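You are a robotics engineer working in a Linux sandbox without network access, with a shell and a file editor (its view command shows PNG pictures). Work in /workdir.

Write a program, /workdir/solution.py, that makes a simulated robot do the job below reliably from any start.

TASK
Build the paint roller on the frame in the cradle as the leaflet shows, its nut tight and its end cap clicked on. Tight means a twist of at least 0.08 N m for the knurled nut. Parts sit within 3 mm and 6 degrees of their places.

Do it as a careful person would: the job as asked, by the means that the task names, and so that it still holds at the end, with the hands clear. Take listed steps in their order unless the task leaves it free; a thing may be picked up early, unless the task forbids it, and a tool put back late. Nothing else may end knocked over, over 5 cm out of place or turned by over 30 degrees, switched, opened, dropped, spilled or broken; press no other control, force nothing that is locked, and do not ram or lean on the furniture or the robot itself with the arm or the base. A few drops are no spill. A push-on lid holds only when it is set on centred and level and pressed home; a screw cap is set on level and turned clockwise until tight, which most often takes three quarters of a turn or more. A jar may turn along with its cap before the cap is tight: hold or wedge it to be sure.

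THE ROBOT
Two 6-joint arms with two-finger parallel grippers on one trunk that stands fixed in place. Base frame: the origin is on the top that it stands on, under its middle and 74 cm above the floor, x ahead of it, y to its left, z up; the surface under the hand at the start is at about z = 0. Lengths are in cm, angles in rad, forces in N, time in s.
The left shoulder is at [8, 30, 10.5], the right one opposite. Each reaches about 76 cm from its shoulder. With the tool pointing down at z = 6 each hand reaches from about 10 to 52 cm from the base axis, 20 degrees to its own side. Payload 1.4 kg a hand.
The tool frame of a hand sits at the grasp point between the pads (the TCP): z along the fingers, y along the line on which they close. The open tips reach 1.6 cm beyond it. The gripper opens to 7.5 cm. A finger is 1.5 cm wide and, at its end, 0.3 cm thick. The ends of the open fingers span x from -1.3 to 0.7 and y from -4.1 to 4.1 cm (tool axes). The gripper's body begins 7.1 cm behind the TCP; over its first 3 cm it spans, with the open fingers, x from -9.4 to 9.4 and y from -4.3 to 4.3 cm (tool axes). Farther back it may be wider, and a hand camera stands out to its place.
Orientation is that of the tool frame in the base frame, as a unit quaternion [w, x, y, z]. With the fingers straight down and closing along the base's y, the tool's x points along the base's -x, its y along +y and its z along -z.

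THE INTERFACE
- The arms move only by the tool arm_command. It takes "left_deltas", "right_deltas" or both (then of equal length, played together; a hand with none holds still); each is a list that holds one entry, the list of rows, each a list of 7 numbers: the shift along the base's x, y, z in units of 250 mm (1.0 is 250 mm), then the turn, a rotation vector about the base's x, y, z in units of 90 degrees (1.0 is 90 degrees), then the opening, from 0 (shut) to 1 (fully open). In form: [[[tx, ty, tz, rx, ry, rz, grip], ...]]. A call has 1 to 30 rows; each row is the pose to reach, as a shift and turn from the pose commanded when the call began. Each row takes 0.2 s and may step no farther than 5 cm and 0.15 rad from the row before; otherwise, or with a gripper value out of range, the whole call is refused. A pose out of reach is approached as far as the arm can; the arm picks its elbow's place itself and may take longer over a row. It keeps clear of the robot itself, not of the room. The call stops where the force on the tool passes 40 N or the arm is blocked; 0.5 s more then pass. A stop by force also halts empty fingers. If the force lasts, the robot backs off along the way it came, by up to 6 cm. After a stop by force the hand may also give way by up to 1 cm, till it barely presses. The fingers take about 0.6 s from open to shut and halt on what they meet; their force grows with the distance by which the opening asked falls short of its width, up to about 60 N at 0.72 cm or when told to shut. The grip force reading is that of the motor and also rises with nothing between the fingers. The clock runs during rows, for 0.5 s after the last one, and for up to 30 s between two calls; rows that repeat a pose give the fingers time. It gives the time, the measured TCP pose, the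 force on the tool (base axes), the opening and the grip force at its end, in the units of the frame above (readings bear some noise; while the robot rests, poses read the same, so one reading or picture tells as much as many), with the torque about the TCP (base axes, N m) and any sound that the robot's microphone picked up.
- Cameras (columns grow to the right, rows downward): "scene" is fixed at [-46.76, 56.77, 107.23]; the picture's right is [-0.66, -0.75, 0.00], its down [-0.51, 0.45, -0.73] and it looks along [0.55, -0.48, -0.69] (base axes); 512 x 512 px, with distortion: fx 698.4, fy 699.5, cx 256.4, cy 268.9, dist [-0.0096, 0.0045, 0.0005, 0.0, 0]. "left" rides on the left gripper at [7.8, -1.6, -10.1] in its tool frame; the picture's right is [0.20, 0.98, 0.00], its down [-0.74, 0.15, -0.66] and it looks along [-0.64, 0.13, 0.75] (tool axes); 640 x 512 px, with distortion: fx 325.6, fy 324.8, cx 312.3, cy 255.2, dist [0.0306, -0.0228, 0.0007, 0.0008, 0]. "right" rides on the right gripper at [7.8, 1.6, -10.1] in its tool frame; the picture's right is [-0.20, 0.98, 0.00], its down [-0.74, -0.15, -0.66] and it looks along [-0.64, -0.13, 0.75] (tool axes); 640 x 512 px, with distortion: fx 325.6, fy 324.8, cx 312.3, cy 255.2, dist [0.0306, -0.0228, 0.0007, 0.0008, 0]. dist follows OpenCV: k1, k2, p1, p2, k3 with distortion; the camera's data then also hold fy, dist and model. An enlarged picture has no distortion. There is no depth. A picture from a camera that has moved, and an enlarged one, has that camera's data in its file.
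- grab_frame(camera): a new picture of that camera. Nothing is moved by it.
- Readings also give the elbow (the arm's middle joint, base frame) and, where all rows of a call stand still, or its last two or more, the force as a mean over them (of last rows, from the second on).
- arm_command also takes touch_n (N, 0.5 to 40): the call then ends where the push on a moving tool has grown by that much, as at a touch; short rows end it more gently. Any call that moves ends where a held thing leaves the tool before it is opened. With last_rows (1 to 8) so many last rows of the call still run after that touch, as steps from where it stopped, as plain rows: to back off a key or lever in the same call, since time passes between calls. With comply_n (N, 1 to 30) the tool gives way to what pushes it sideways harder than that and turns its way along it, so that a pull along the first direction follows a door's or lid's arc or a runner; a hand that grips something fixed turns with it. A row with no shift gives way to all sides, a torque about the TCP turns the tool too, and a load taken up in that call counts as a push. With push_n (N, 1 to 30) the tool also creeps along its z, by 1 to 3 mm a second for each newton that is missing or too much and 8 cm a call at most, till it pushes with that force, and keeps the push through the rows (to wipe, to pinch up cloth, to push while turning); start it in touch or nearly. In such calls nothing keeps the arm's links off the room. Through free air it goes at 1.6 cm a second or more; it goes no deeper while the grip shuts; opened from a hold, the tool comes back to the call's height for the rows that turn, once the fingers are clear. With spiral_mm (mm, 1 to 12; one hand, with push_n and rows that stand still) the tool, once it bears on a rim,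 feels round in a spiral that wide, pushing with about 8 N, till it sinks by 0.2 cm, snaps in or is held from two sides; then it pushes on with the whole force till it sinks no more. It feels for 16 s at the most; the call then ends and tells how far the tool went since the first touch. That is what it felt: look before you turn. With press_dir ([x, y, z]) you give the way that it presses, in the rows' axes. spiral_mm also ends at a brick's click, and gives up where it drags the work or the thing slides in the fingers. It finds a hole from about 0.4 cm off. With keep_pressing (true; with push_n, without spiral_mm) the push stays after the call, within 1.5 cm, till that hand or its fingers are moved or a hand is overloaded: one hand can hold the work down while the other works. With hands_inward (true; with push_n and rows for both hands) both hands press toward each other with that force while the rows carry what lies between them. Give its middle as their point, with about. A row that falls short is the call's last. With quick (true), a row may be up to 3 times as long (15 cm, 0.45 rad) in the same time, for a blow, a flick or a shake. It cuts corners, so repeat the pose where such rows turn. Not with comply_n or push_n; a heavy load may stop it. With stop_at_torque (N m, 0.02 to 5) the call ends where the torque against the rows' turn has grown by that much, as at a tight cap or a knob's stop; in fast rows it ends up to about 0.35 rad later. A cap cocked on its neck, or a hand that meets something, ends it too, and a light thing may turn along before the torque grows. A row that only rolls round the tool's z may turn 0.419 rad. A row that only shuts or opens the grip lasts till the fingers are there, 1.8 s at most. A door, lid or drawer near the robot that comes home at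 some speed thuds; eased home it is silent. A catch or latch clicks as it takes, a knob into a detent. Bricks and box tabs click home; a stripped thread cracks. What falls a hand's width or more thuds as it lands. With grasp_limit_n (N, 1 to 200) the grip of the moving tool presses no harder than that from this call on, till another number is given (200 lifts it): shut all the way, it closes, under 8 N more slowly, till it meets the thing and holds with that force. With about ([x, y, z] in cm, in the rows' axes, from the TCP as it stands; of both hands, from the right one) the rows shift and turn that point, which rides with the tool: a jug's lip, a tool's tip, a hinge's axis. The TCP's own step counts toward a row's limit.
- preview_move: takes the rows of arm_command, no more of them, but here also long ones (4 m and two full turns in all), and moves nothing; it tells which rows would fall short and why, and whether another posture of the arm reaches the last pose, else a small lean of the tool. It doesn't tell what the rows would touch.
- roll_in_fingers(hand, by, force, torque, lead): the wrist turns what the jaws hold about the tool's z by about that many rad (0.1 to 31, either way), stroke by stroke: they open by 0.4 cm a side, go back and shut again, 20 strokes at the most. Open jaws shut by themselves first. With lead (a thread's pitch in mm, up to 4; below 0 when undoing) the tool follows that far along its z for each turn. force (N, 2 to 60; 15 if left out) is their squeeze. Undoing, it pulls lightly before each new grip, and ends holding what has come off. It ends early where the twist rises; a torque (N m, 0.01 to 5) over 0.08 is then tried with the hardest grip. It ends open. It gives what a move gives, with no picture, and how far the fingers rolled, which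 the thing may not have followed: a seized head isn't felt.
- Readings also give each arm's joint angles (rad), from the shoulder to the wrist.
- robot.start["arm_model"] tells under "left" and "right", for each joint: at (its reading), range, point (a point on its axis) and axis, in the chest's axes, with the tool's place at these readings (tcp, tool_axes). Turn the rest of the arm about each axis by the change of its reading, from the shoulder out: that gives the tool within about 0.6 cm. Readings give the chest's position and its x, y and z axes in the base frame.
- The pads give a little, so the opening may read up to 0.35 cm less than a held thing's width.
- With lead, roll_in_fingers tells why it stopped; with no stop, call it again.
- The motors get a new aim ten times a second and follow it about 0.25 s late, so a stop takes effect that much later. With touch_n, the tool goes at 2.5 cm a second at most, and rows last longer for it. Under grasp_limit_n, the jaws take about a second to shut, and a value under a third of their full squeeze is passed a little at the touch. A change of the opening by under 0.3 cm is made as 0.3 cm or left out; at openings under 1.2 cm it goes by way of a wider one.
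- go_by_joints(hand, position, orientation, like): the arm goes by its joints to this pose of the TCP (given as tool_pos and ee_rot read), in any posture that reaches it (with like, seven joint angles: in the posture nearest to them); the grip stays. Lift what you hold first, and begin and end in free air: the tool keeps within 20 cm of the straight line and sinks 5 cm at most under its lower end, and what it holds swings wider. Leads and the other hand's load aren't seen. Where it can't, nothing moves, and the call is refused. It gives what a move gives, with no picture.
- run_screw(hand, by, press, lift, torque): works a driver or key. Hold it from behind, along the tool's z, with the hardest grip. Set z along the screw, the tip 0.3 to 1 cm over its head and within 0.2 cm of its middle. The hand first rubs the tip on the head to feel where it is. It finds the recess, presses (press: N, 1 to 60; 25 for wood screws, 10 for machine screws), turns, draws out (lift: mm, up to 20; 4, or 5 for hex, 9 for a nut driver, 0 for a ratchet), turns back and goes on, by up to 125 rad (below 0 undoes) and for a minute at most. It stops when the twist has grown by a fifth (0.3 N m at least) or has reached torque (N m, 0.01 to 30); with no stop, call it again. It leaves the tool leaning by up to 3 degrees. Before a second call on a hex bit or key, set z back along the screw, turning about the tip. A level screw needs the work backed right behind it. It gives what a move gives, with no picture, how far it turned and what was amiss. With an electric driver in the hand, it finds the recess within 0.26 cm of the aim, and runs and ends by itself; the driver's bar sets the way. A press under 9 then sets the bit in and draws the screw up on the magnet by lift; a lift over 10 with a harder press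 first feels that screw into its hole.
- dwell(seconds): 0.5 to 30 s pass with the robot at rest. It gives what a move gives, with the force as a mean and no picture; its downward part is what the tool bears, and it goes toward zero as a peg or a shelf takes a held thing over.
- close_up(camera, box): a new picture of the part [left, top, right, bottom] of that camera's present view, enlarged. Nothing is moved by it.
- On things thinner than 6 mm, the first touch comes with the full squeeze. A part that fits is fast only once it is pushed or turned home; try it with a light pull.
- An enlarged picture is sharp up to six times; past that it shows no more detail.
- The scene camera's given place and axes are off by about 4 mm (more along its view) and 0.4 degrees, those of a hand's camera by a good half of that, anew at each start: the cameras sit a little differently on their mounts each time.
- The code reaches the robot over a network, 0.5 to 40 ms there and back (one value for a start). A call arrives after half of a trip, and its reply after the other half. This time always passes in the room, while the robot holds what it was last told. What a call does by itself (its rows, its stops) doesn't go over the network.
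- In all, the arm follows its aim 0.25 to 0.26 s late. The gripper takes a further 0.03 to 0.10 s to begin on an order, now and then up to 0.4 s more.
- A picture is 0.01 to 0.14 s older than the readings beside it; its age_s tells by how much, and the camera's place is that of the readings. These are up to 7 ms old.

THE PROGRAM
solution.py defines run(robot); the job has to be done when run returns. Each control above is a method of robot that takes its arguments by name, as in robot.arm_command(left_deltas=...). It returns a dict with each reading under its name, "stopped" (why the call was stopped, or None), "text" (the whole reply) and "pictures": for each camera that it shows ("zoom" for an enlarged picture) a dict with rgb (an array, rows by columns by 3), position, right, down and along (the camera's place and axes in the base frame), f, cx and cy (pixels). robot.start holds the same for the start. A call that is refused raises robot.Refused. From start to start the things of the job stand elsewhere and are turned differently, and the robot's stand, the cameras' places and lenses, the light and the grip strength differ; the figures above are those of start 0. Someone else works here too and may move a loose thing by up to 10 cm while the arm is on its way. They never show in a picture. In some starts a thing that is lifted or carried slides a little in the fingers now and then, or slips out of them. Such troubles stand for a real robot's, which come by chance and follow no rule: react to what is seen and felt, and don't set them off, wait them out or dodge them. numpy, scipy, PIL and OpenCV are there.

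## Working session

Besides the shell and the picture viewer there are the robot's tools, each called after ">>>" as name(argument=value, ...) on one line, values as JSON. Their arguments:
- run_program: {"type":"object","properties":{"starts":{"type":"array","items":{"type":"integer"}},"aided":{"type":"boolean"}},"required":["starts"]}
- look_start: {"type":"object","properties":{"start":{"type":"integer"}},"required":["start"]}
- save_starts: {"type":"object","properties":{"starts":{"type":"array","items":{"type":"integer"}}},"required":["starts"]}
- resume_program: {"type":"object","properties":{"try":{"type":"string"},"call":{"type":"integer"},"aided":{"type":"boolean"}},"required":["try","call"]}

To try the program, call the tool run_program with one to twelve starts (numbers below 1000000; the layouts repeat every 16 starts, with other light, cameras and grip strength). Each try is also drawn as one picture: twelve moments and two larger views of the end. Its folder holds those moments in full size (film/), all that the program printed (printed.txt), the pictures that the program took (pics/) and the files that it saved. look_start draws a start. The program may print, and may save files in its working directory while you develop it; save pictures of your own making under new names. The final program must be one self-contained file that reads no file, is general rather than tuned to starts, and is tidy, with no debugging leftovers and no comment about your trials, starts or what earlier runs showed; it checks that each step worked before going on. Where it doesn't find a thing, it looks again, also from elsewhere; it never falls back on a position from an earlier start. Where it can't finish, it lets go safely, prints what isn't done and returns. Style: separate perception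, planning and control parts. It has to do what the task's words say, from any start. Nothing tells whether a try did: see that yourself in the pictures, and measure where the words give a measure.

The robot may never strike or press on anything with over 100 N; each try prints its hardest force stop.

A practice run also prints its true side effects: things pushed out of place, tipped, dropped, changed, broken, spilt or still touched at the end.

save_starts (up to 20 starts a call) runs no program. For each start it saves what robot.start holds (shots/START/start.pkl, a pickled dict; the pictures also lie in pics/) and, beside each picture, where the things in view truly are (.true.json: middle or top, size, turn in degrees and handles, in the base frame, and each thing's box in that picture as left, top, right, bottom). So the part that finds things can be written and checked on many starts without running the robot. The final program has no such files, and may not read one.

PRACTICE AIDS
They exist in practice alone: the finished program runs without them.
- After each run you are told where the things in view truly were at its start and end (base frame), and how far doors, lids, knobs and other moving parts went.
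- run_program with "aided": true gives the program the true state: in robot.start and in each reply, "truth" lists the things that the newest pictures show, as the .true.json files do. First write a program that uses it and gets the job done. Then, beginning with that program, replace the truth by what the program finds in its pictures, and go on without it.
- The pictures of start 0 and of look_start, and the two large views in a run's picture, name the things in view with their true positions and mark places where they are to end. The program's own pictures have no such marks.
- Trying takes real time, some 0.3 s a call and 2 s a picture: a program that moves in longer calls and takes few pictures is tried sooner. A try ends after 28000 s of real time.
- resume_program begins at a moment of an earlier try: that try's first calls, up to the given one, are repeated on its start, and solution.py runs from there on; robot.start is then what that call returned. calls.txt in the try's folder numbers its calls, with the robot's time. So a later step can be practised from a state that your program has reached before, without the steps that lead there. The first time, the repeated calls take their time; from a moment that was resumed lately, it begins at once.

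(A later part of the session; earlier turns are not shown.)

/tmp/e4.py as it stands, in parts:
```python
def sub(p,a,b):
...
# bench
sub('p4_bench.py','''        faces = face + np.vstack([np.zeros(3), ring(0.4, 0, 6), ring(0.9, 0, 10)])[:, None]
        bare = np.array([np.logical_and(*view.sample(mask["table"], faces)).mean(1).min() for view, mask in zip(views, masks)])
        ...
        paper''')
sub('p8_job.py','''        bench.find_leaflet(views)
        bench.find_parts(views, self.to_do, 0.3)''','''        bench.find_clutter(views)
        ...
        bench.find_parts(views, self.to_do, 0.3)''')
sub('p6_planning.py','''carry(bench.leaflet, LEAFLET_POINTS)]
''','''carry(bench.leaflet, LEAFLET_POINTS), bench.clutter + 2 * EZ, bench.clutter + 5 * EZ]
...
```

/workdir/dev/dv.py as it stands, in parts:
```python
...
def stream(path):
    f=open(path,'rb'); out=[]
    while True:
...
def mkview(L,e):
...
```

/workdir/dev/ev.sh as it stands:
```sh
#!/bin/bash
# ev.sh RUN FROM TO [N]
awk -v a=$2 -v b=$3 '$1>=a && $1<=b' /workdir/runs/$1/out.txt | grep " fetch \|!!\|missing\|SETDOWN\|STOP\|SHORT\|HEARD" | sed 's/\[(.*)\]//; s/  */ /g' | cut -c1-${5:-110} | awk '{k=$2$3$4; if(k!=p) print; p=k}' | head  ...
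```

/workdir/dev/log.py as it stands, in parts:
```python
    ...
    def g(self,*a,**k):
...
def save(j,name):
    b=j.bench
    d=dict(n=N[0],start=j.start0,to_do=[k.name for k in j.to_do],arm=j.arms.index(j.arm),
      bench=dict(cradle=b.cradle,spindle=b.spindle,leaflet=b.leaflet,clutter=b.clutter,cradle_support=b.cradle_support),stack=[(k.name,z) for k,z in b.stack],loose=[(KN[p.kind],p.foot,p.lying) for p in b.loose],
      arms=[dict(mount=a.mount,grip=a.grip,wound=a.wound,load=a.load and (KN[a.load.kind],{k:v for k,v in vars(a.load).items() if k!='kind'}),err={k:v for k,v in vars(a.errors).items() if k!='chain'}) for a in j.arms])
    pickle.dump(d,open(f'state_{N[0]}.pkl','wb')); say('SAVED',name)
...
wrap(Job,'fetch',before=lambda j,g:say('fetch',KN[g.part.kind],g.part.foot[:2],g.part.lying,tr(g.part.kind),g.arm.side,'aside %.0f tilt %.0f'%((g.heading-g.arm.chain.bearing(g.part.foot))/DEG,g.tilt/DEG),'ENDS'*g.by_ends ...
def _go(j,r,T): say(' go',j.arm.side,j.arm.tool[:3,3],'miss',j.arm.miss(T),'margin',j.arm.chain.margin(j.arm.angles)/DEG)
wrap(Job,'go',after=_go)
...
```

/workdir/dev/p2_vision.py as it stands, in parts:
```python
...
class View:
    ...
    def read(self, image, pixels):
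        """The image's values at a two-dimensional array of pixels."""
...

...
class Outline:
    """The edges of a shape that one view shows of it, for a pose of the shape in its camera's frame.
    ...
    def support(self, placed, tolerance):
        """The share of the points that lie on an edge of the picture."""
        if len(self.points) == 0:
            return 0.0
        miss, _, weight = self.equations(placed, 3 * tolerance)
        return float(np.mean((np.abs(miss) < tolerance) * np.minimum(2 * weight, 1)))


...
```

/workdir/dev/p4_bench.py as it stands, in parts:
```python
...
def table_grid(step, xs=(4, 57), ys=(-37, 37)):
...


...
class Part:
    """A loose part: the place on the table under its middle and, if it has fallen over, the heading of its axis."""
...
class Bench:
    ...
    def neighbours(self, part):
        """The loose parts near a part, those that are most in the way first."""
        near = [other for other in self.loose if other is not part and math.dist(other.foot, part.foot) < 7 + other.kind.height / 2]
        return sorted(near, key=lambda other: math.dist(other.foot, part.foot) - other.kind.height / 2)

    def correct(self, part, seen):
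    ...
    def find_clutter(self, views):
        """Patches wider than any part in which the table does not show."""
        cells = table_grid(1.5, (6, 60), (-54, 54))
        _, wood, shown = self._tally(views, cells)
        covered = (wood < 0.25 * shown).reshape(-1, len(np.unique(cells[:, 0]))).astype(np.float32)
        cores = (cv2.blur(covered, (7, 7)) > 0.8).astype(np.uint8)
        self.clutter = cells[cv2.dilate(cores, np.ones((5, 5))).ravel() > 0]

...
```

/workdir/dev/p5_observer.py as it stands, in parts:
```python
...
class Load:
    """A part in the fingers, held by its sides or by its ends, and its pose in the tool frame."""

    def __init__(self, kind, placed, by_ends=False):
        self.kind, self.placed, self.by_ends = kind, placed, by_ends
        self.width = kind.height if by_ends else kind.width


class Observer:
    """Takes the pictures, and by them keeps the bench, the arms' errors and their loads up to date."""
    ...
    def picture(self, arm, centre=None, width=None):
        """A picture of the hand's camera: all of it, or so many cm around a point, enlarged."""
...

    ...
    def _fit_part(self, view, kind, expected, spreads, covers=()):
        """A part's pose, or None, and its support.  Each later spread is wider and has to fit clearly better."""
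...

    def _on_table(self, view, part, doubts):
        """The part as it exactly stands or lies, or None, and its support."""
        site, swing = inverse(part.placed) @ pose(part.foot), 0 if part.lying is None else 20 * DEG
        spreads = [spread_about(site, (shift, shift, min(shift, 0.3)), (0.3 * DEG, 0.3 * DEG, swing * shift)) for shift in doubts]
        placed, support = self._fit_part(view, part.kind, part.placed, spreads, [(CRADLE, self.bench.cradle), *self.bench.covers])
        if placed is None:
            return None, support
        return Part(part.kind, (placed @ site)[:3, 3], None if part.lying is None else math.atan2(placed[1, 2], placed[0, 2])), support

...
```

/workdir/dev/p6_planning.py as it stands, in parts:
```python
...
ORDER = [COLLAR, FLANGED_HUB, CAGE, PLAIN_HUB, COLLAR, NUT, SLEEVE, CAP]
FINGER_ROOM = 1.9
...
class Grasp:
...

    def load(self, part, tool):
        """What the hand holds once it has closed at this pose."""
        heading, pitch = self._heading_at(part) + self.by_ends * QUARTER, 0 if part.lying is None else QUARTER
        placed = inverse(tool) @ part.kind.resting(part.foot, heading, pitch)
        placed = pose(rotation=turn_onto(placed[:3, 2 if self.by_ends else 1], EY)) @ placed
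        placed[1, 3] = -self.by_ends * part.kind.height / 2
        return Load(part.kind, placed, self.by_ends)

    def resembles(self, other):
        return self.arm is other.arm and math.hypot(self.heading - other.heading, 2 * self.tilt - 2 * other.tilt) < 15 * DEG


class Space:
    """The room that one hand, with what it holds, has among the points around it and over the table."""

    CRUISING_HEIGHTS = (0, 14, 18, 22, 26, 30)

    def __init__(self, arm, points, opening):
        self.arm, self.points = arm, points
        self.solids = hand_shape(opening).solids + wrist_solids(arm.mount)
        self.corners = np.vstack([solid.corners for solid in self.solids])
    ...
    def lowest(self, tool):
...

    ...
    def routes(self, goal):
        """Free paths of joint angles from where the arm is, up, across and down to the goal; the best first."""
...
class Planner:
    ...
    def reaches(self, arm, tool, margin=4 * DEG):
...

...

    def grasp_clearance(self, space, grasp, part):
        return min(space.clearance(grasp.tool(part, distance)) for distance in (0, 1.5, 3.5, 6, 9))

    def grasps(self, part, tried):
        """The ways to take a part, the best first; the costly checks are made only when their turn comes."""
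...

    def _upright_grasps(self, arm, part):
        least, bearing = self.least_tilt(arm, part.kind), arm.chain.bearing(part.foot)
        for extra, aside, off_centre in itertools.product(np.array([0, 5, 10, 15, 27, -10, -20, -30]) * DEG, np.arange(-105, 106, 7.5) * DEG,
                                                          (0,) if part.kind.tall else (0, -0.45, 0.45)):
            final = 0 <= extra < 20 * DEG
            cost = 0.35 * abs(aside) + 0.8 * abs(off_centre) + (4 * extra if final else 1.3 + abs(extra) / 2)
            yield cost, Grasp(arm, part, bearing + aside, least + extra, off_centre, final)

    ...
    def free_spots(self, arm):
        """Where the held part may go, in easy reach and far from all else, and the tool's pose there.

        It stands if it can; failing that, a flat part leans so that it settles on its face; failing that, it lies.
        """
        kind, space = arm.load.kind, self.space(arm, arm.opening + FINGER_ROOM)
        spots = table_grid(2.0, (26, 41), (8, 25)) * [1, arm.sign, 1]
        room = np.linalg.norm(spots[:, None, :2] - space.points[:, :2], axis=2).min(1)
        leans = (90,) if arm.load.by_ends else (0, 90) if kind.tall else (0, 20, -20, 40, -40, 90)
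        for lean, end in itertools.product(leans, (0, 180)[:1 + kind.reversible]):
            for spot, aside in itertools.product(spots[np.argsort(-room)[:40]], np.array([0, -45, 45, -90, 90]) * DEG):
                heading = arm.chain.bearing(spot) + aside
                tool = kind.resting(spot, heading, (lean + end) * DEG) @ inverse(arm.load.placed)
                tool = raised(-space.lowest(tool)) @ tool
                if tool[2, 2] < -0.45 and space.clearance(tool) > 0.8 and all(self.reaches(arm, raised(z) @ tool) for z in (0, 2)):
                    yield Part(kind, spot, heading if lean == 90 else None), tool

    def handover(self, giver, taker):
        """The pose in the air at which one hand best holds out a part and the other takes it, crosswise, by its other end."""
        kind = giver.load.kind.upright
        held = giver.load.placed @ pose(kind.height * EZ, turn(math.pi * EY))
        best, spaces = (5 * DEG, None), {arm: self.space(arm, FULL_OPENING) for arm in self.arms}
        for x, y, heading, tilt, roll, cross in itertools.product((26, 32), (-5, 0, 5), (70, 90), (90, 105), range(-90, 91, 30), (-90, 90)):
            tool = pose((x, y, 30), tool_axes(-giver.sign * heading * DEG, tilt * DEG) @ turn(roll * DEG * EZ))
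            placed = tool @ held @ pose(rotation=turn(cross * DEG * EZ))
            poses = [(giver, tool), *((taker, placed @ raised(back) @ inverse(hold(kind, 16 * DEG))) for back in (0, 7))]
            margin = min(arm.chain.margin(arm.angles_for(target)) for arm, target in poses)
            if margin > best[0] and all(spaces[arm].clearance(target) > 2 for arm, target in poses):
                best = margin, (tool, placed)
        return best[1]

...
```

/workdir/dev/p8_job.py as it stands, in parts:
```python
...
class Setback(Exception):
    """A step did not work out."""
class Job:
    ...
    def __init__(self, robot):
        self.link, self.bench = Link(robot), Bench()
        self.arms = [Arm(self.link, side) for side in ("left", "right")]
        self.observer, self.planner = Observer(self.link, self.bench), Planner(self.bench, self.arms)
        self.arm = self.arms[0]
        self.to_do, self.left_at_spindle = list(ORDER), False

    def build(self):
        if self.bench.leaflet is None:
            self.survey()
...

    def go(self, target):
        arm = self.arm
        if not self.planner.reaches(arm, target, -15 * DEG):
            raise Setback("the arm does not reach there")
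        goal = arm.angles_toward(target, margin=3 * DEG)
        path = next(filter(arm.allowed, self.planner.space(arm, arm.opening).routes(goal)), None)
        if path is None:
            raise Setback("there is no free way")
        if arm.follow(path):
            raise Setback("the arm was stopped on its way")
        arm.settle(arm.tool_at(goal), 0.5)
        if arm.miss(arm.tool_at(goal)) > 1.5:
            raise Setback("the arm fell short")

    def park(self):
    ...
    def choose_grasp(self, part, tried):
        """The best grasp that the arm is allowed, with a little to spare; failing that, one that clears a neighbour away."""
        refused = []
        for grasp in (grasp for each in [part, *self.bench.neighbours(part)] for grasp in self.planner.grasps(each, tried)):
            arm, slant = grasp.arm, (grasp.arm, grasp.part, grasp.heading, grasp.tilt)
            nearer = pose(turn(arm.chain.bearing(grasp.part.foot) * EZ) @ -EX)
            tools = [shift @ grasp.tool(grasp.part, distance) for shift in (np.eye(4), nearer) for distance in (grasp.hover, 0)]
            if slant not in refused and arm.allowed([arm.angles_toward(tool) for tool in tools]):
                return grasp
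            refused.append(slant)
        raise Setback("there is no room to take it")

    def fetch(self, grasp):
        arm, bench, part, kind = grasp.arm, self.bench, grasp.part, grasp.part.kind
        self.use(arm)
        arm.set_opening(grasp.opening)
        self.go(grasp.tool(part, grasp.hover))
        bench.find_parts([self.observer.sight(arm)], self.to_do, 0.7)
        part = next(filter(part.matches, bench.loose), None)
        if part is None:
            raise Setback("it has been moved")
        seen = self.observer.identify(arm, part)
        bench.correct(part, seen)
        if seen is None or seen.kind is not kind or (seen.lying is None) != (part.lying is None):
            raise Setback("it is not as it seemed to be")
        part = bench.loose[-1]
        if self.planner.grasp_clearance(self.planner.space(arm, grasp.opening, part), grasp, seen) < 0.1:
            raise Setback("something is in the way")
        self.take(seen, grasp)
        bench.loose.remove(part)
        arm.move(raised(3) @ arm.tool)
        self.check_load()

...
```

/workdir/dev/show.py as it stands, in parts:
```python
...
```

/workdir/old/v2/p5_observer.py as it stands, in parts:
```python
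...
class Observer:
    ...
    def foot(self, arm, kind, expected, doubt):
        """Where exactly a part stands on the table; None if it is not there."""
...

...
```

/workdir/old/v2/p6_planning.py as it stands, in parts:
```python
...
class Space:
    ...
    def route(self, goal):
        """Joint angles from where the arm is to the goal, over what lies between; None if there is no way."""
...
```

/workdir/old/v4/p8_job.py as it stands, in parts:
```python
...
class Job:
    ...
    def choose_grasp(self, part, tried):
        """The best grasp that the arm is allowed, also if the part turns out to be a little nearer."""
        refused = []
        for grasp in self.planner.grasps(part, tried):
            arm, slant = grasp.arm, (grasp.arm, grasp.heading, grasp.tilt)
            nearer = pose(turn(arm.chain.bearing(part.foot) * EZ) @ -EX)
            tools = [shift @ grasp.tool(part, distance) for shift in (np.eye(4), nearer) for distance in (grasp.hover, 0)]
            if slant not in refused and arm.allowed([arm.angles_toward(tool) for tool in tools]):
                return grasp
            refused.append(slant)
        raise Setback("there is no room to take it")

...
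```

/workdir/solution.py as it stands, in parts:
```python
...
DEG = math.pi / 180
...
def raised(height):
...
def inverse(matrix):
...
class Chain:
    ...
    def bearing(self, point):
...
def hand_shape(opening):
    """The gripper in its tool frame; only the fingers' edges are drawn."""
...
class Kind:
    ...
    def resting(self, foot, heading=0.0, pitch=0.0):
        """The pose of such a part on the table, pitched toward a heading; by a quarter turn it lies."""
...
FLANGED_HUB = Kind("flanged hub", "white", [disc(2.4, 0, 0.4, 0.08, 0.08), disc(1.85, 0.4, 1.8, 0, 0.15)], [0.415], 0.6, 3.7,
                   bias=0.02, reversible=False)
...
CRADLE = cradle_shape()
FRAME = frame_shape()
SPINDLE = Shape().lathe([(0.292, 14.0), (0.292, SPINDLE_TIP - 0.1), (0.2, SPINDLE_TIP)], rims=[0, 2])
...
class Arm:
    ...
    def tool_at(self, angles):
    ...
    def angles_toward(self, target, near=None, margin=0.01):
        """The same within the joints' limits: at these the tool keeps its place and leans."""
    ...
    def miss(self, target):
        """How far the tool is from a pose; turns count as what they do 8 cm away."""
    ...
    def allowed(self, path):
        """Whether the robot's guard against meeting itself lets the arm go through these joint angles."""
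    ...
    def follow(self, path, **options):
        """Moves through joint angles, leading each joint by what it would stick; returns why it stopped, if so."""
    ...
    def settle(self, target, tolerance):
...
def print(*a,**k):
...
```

```bash
cd /workdir && dev/ev.sh 033_start9 125 452 24; echo; dev/ev.sh 033_start15 63 189 12; echo; dev/ev.sh 033_start6 112 231 12
```

```text
130 missing ['end cap'] pla(25.8,14.1) nut(37.7,-15.4) col(40.3,-6.5) sle(28.6,26.1) col(19.3,-1.0) fla(36.9,1
180 fetch end cap [ 9.56 -4.26] None left aside 8 tilt -14 
186 !! fetch it is not as it seemed to be
224 fetch up cap [ 9.41 -4.1 ] None left aside 8 tilt -4 
260 SETDOWN
263 SHORT ["right hand out of reach, approached as far as the arm can: row 20 (row 20: the arm would meet the 
275 fetch end cap [ 26.24 -24.08] None right aside -15 tilt 16 
289 SETDOWN
301 fetch cage [16.15 9.81] None left aside 0 tilt 19 
326 missing ['cage'] col(40.3,-6.5) pla(25.8,14.1) nut(37.7,-15.4) end(26.3,-24.1) sle(28.5,26.1) col(19.4,-1.
330 missing ['cage'] pla(25.8,14.1) end(26.4,-24.1) col(40.3,-6.6) col(19.3,-1.1) nut(37.7,-15.4) sle(28.5,26.
339 missing ['cage'] end(26.4,-24.0) pla(25.8,14.1) nut(37.6,-15.4) col(40.2,-6.5) fla(36.9,18.7) col(19.3,-1.
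346 missing ['cage'] pla(25.8,14.1) end(26.4,-24.0) nut(37.6,-15.4) col(40.2,-6.5) fla(36.9,18.7) sle(28.5,26.
349 missing ['cage'] pla(25.8,14.2) end(26.4,-24.0) nut(37.6,-15.4) col(40.2,-6.5) fla(36.9,18.7) sle(28.6,26.
361 missing ['cage'] pla(25.7,14.2) nut(37.6,-15.4) col(40.2,-6.5) end(26.4,-24.1) fla(37.0,18.7) col(19.3,-1.
370 missing ['cage'] col(40.2,-6.6) pla(25.7,14.2) nut(37.6,-15.4) sle(28.6,26.1) col(19.3,-1.1) end(26.4,-24.
388 fetch cage [ 7.32 13.55] 2.62 left aside 55 tilt 0 
401 SETDOWN
404 STOP stopped in row 13 (left hand): the held thing left the tool; the commanded pose is now the
404 !! go the arm was stopped on its way
404 !! set_down the arm was stopped on its way
404 !! recover the arm was stopped on its way
408 missing ['cage'] pla(25.7,14.2) nut(37.7,-15.4) end(26.4,-24.1) col(40.3,-6.5) sle(28.5,26.0) col(19.3,-1.
415 fetch cage [23.22 8.51] 2.97 left aside 41 tilt 46 

68 fetch cage [ 28.38 -12.49] 2.27 right aside 2 tilt 0 ENDS
85 SETDOWN
97 fetch cage [ 39.96 -23.56] 0.17 right aside -1 tilt 46 
103 !! fetch it is not as it seemed to be
109 fetch cage [ 32.81 -24.1 ] 0.17 right aside -2 tilt 30 
121 SETDOWN
132 fetch cage [ 40.08 -23.97] 0.17 right aside -0 tilt 46 
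144 STOP stopped in row 3 (right hand): the held thing left the tool; the commanded pose is now the
144 !! fetch it has slipped out
150 fetch cage [ 40. -25.73] 0.52 right aside 23 tilt 46 
164 SETDOWN
177 fetch cage [ 40.07 -24. ] None right aside 15 tilt 19 

118 fetch cage [29.45 17.57] 1.22 left aside 8 tilt 0 ENDS
131 SETDOWN
144 fetch cage [28.03 23.99] 2.79 left aside -5 tilt -15 
157 SETDOWN
168 fetch cage [40.05 23.99] 2.27 left aside -40 tilt 15 
181 SETDOWN
192 fetch cage [27.88 24.08] 2.09 left aside -45 tilt 46 
206 SETDOWN
219 fetch cage [28.02 24.29] None left aside -60 tilt 19 
231 SETDOWN
```

```bash
cd /workdir && awk '$1>=150 && $1<=184' runs/033_start4/out.txt | grep -v "  fit\|PREVIEW" | cut -c1-110 | head -20; awk '$1>=728 && $1<=742' runs/033_start1/out.txt | grep -v "  fit" | cut -c1-150 | head; awk '$1>=473 && $1<=648' runs/033_start4/out.txt | awk '/fit (end|up) cap/{printf "%s:%s ",$1,$5}'; python3 dev/show.py 033_start4 4 $(awk '$1>=473 && /fit end cap/{print $1}' runs/033_start4/out.txt | uniq | head -4)
```

```text
151   foot cage [25.4   7.84  0.42] 3.07 F 1.70
153   foot cage [25.43  7.89  0.42] 3.10 F 0.80
155   foot cage [25.51  7.98  0.41] -3.13 F 0.70
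158 fetched left 3.38 [ 1.1  -0.02 -0.53] [-0.67  0.    0.74]
158 SETDOWN
162  go left [39.92 20.11  5.9 ] miss 0.44 margin 18.77
164  release F [-0.1 -0.5  6. ] M -0.09
168  go left [23.03 39.02 21.03] miss 0.08 margin 15.05
170 fetch cage [40.19 19.82] None [([40.2, 20.3, 4.4], 175)] left aside 15 tilt 19 
174  go left [40.52 19.69  8.62] miss 0.44 margin 42.81
176   foot cage [39.87 19.37 -0.06] None F -0.80
179   foot cage [39.81 19.37  0.01] None F 1.00
181   foot cage [39.82 19.37 -0.  ] None F 1.20
184 fetched left 3.52 [1.   0.03 3.35] [-0.33 -0.01 -0.94]
184 RECOVERED cage 83
184 SETDOWN
730   foot cage [48.61 15.52 -0.12] 0.53 F 0.60
732   foot cage [48.59 15.5  -0.07] 0.53 F 0.90
735 fetched left 4.80 [-0.24 -2.41  0.91] [-0.  1. -0.]
735 SETDOWN
737   PREVIEW left hand would fall short: row 12 (row 12: the arm would meet the robot's body; short by 2.1 cm and 0.0 rad; no clear p
738   PREVIEW left hand would fall short: row 14 (row 14: the arm would meet the robot's body; short by 2.8 cm and 0.0 rad; no clear p
739   PREVIEW left hand would fall short: row 15 (row 15: the arm would meet the robot's body; short by 2.3 cm and 0.0 rad; no clear p
740   PREVIEW left hand would fall short: row 12 (row 12: the arm would meet the robot's body; short by 2.8 cm and 0.0 rad; no clear p
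741   PREVIEW left hand would fall short: row 13 (row 13: the arm would meet the robot's body; short by 2.0 cm and 0.0 rad; no clear p
741 !! go there is no free way
479:0.48 479:0.48 479:0.45 482:0.43 482:0.43 484:0.35 484:0.35 494:0.41 494:0.41 494:0.36 496:0.35 496:0.31 507:0.60 507:0.47 507:0.90 519:0.37 519:0.37 519:0.40 543:0.49 543:0.49 543:0.46 545:0.39 545:0.38 602:0.47 602:0.47 602:0.45 605:0.43 605:0.43 607:0.35 607:0.35 641:0.51 641:0.52 641:0.47 643:0.45 643:0.45 645:0.44 645:0.44 648:0.60 648:0.60 
```

View /tmp/a.png

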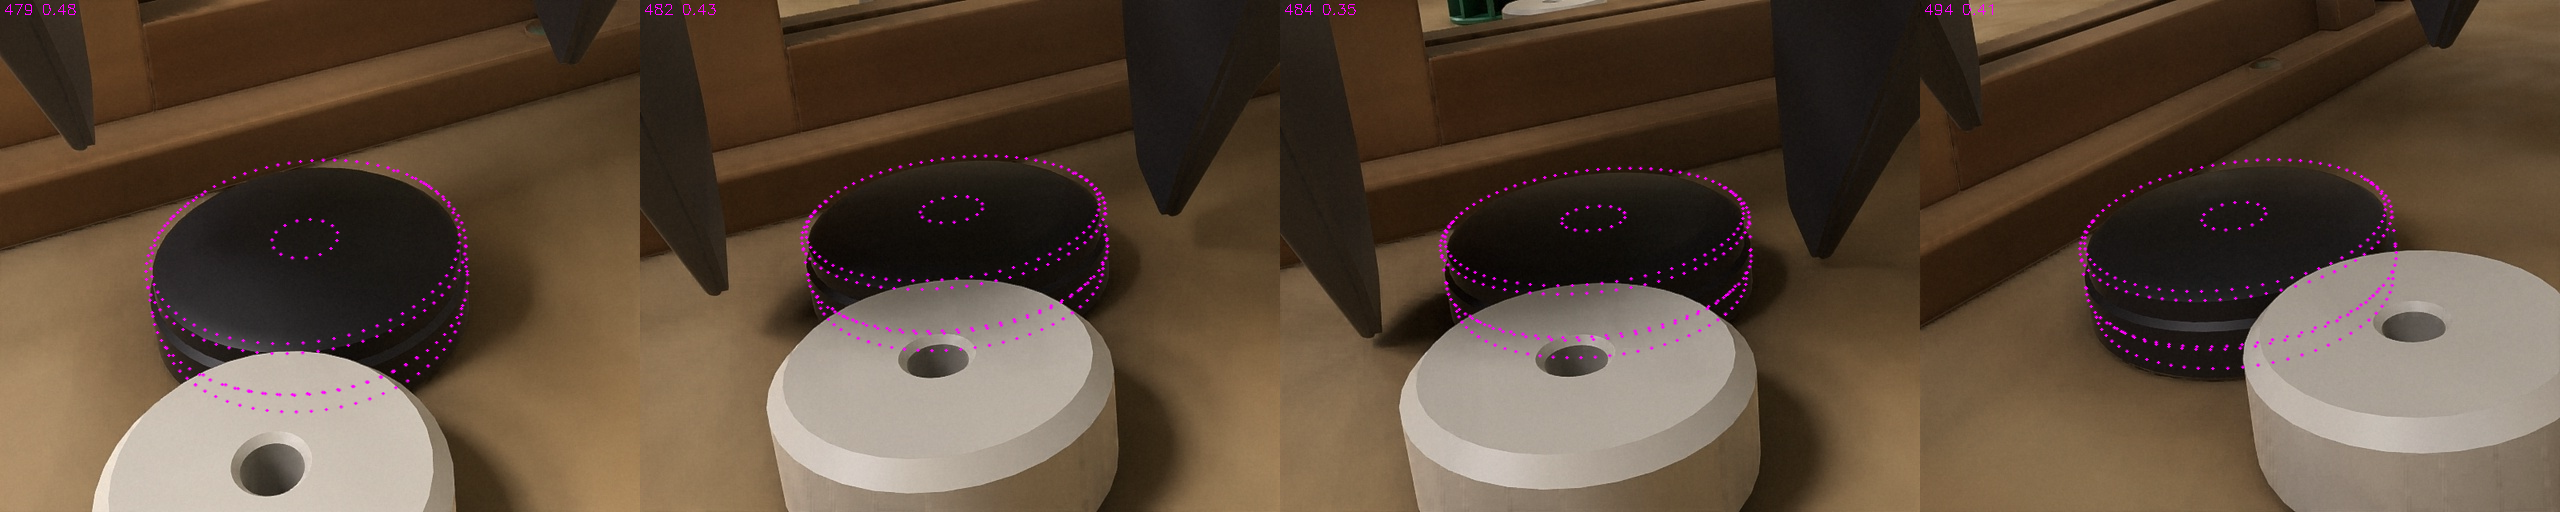

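```bash
cd /workdir && cat > /tmp/e6.py <<'E'
exec(open('/tmp/e4.py').read().split('# bench')[0])
sub('p4_bench.py',"cv2.dilate(cores, np.ones((5, 5)))","cv2.dilate(cores, np.ones((7, 7)))")
sub('p4_bench.py','''        """The loose parts near a part, those that are most in the way first."""
        near = [other for other in self.loose if other is not part and math.dist(other.foot, part.foot) < 7 + other.kind.height / 2]
        return sorted(near, key=lambda other: math.dist(other.foot, part.foot) - other.kind.height / 2)
''','''        return [other for other in self.loose if 1.6 < math.dist(other.foot, part.foot) < 7 + other.kind.height / 2]
''')
sub('p2_vision.py','''        """The share of the points that lie on an edge of the picture."""''','''        """The share of the points that lie on an edge of the picture; a few points count for little."""''')
sub('p2_vision.py',"float(np.mean((np.abs(miss) < tolerance) * np.minimum(2 * weight, 1)))","float(np.sum((np.abs(miss) < tolerance) * np.minimum(2 * weight, 1))) / max(len(miss), 60)")
sub('p5_observer.py','''        placed, support = self._fit_part(view, part.kind, part.placed, spreads, [(CRADLE, self.bench.cradle), *self.bench.covers])
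''','''        covers = [(CRADLE, self.bench.cradle), *self.bench.covers, *((other.kind.shape, other.placed) for other in self.bench.neighbours(part))]
        placed, support = self._fit_part(view, part.kind, part.placed, spreads, covers)
''')
sub('p5_observer.py','''    """A part in the fingers, held by its sides or by its ends, and its pose in the tool frame."""

    def __init__(self, kind, placed, by_ends=False):
        self.kind, self.placed, self.by_ends = kind, placed, by_ends
''','''    """A part in the fingers, held by its sides or by its ends, and its pose in the tool frame.

    origin: the part as it was on the table, and the tool's pose there.
    """

    def __init__(self, kind, placed, by_ends=False, origin=None):
        self.kind, self.placed, self.by_ends, self.origin = kind, placed, by_ends, origin
''')
sub('p6_planning.py',"return Load(part.kind, placed, self.by_ends)","return Load(part.kind, placed, self.by_ends, (Part(part.kind, part.foot * [1, 1, 0], part.lying), tool))")
s=open('/workdir/dev/p6_planning.py').read()
a=s.index("    def resembles("); b=s.index("class Space")
s=s[:a]+'''    def likeness(self, other):
        """1 for much the same grasp, 0.5 for another one of the same part."""
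        same_slant = self.arm is other.arm and math.hypot(self.heading - other.heading, 2 * self.tilt - 2 * other.tilt) < 15 * DEG
        return (math.dist(self.part.foot, other.part.foot) < 1.5) * (1 + same_slant) / 2


'''+s[b:]
a=s.index("    def grasp_clearance("); b=s.index("    def _upright_grasps")
s=s[:a]+'''    def grasps(self, wanted, tried):
        """The ways to take a part or else to clear a neighbour away, the best first.

        The costly checks are made only when a grasp's turn comes.
        """
        queue, space = [], functools.cache(self.space)
        for arm, part in itertools.product(self.arms, [wanted, *self.bench.neighbours(wanted)]):
            across = max(0, -arm.sign * part.foot[1])
            ways = self._upright_grasps if part.lying is None else self._lying_grasps
            for cost, grasp in ways(arm, part) if across < 11 else []:
                cost += 0.04 * across + sum(map(grasp.likeness, tried)) + (part is not wanted) * (3.5 - 0.05 * part.kind.height)
                queue.append((cost, len(queue), False, grasp))
        heapq.heapify(queue)
        while queue:
            cost, number, checked, grasp = heapq.heappop(queue)
            if checked:
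                yield grasp
                continue
            arm, part = grasp.arm, grasp.part
            clearance = grasp.clearance(part, space(arm, grasp.opening, part))
            if clearance > 0.25 and self.reaches(arm, grasp.tool(part)) and self.reaches(arm, grasp.tool(part, grasp.hover), -10 * DEG):
                heapq.heappush(queue, (cost + max(0, 1.2 - clearance) + 0.4 * max(0, 2.5 - clearance), number, True, grasp))

'''+s[b:]
s=s.replace('''    def load(self, part, tool):''','''    def clearance(self, part, space):
        return min(space.clearance(self.tool(part, distance)) for distance in (0, 1.5, 3.5, 6, 9))

    def load(self, part, tool):''')
a=s.index("        kind, space = arm.load.kind, self.space(arm, arm.opening + FINGER_ROOM)"); b=s.index("    def handover(")
s=s[:a]+'''        kind, space = arm.load.kind, self.space(arm, arm.opening + FINGER_ROOM)
        places = []
        for spot in table_grid(2.0, (26, 41), (8, 25)) * [1, arm.sign, 1]:
            room = min(np.linalg.norm(space.points[:, :2] - spot[:2], axis=1).min(), 10)
            merit = room - 0.3 * max(0, 28 - math.dist(spot[:2], arm.chain.foot))
            places += [(merit - 2 * abs(aside), spot, arm.chain.bearing(spot) + aside) for aside in np.arange(-90, 91, 45) * DEG]
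        places.sort(key=lambda place: -place[0])
        leans = (90,) if arm.load.by_ends else (0, 90) if kind.tall else (0, 20, -20, 40, -40, 90)
        for lean, end, (_, spot, heading) in itertools.product(leans, (0, 180)[:1 + kind.reversible], places):
            tool = kind.resting(spot, heading, (lean + end) * DEG) @ inverse(arm.load.placed)
            tool = raised(-space.lowest(tool)) @ tool
            if tool[2, 2] < -0.45 and space.clearance(tool) > 0.8 and all(self.reaches(arm, raised(z) @ tool) for z in (0, 2)):
                yield Part(kind, spot, heading if lean == 90 else None), tool

'''+s[b:]
open('/workdir/dev/p6_planning.py','w').write(s)
sub('p8_job.py','''        """The best grasp that the arm is allowed, with a little to spare; failing that, one that clears a neighbour away."""
        refused = []
        for grasp in (grasp for each in [part, *self.bench.neighbours(part)] for grasp in self.planner.grasps(each, tried)):
''','''        """The best grasp that the arm is allowed, also if the part turns out to be a little nearer."""
        refused = []
        for grasp in self.planner.grasps(part, tried):
''')
sub('p8_job.py',"self.planner.grasp_clearance(self.planner.space(arm, grasp.opening, part), grasp, seen) < 0.1","grasp.clearance(seen, self.planner.space(arm, grasp.opening, part)) < 0.1")
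sub('p8_job.py','''    def go(self, target):
        arm = self.arm
        if not self.planner.reaches(arm, target, -15 * DEG):
            raise Setback("the arm does not reach there")
        goal = arm.angles_toward(target, margin=3 * DEG)
        path = next(filter(arm.allowed, self.planner.space(arm, arm.opening).routes(goal)), None)
        if path is None:
            raise Setback("there is no free way")
        if arm.follow(path):
            raise Setback("the arm was stopped on its way")
        arm.settle(arm.tool_at(goal), 0.5)
        if arm.miss(arm.tool_at(goal)) > 1.5:
            raise Setback("the arm fell short")
''','''    def route(self, target):
        """A free path to a pose, which the robot allows; None if there is none."""
        arm = self.arm
        if not self.planner.reaches(arm, target, -15 * DEG):
            return None
        goal = arm.angles_toward(target, margin=3 * DEG)
        return next(filter(arm.allowed, self.planner.space(arm, arm.opening).routes(goal)), None)

    def go(self, target, path=None):
        arm, path = self.arm, path or self.route(target)
        if path is None:
            raise Setback("there is no free way")
        if arm.follow(path):
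            raise Setback("the arm was stopped on its way")
        arm.settle(arm.tool_at(path[-1]), 0.5)
        if arm.miss(arm.tool_at(path[-1])) > 1.5:
            raise Setback("the arm fell short")
''')
sub('p8_job.py','''        arm = self.arm
        for part, tool in self.planner.free_spots(arm):
            if arm.allowed([arm.angles_toward(raised(height) @ tool) for height in (2, 0)]):
                self.go(raised(2) @ tool)
''','''        """Lowers the held part onto a free spot or, failing that, to where it came from."""
        arm = self.arm
        spots = itertools.islice(self.planner.free_spots(arm), 40)
        for part, tool in itertools.chain(spots, filter(None, [arm.load.origin])):
            path = arm.allowed([arm.angles_toward(raised(height) @ tool) for height in (2, 0)]) and self.route(raised(2) @ tool)
            if path:
                self.go(raised(2) @ tool, path)
''')
sub('log.py',"def _go(j,r,T):","def _go(j,r,T,*a):")
sub('log.py',"for k,v in vars(a.load).items() if k!='kind'}","for k,v in vars(a.load).items() if k not in ('kind','origin')}")
E
python3 /tmp/e6.py && python3 dev/build.py log.py && sed -i 's/^K={k.name:k.shape for k in L.values() if type(k).__name__==.Kind.}/K={k.name:k.shape for k in L.values() if type(k).__name__=="Kind" and k.upright is k}/' dev/show.py && python3 - <<'E'
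import sys; sys.path.insert(0,'/workdir/dev')
from dv import *
os.chdir('/tmp'); exec(compile(open('/workdir/solution.py').read(),'lib','exec'))
# outline sizes of the logged fits (for the floor of 60 points)
import collections; n=collections.defaultdict(list); S={k.name:k.shape for k in ORDER}; S.update(cradle=CRADLE,spindle=SPINDLE,frame=FRAME); v=None
for e in stream('/workdir/runs/031_start24/views.pkl'):
    if e['rgb'] is not None: v=mkview(globals(),dict(e,rgb=cv2.imdecode(e['rgb'],1))); v.covers=[(hand_shape(o),p) for o,p in e['own']]
    if e['tag'] in S and e['support']>.39: n[e['tag']].append(len(Outline(v,S[e['tag']],inverse(e['camera'])@e['P'],[(S[c],inverse(e['camera'])@p) for c,p in e['covers']]).points))
print({k:sorted(x)[:3] for k,x in n.items()})
j=load(type('R',(),dict(start={})),'/workdir/runs/033_start1/state_462.pkl'); p=Part(FLANGED_HUB,np.array([33.9,14.4,0])); j.bench.loose.append(p); tried=[]
for _ in range(4):
    t=time.time(); g=next(j.planner.grasps(p,tried)); tried.append(g); print(g.part.kind.name,g.tilt/DEG,time.time()-t)
E
```

```text
1939 lines
{'cradle': [154, 157, 160], 'collar': [275, 295, 295], 'spindle': [25, 27, 29], 'flanged hub': [610, 610, 614], 'plain hub': [382, 382, 382], 'cage': [494, 514, 514], 'nut': [351, 351, 355], 'sleeve': [361, 361, 364], 'end cap': [551, 551, 552]}
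sleeve 25.0 7.742146968841553
sleeve 25.0 8.181589126586914
collar 16.0 9.435895919799805
sleeve 25.0 9.784031867980957
```

```bash
cd /workdir && ls dev old && wc -l dev/p*.py && grep -n "max(len(miss)" -B25 -A8 dev/p2_vision.py
```

```text
dev:
base0.py
build.py
c1.py
c2.py
cmp.py
collect.py
d1.py
db.py
drop.py
drops.sh
ds.py
dv.py
ev.sh
f2.py
h1.py
k1.py
log.py
m1.py
m10.py
m11.py
m12.py
m13.py
m14.py
m15.py
m16.py
m17.py
m18.py
m19.py
m2.py
m20.py
m21.py
m3.py
m4.py
m5.py
m6.py
m7.py
m8.py
m9.py
mont.py
n1.py
p0_geometry.py
p1_kin.py
p2_vision.py
p3_models.py
p4_bench.py
p5_observer.py
p6_planning.py
p7_control.py
p8_job.py
r.py
replay.py
s1.py
show.py
st.py
st2.py
st3.py
st4.py
sub.py
sum.sh
t1.py
t2.py
tl.py

old:
p0_geometry.py
p1_kin.py
p2_vision.py
p3_models.py
p4_bench.py
p5_control.py
p6_planning.py
v2
v3
v4
v5
  169 dev/p0_geometry.py
  117 dev/p1_kin.py
  230 dev/p2_vision.py
  113 dev/p3_models.py
  219 dev/p4_bench.py
  133 dev/p5_observer.py
  287 dev/p6_planning.py
  200 dev/p7_control.py
  392 dev/p8_job.py
 1860 total
121-        for cover, cover_placed in [*view.covers, *covers]:
122-            back = inverse(cover_placed)
123-            keep &= ~cover.hides(back[:3, 3], carry(back, seen), 0.08)
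124-        self.points, self.tangents = points[keep], tangents[keep]
125-
126-    def drawn(self, placed):
127-        """The points' pixels and the edges' normals in the picture."""
128-        pixels = self.view.pixels(carry(placed, self.points))
129-        ahead = self.view.pixels(carry(placed, self.points + 0.02 * self.tangents))
130-        return pixels, unit(ahead - pixels)[:, ::-1] * [1, -1]
131-
132-    def equations(self, placed, reach):
133-        """Edge misses in pixels, their change with a twist of the shape, and their weights."""
134-        pixels, normals = self.drawn(placed)
135-        miss, contrast = self.view.nearest_edges(pixels, normals, reach)
136-        x, y, z = carry(placed, self.points).T
137-        across = np.c_[normals, -(normals[:, 0] * x + normals[:, 1] * y) / z] * (self.view.focal[0] / z)[:, None]
138-        across = across @ placed[:3, :3]
139-        return miss, np.c_[across, np.cross(self.points, across)], np.clip((contrast - 1) / 4, 0, 1)
140-
141-    def support(self, placed, tolerance):
142-        """The share of the points that lie on an edge of the picture; a few points count for little."""
143-        if len(self.points) == 0:
144-            return 0.0
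145-        miss, _, weight = self.equations(placed, 3 * tolerance)
146:        return float(np.sum((np.abs(miss) < tolerance) * np.minimum(2 * weight, 1))) / max(len(miss), 60)
147-
148-
149-def refine(view, shape, guess, spread, reaches, covers=(), start=None):
150-    """Draws a shape's pose onto the edges of a picture.
151-
152-    guess is the expected pose in the camera's frame; the columns of spread are twists of the
153-    shape of one standard deviation each.  Returns the pose and the support that it finds.
154-    """
```

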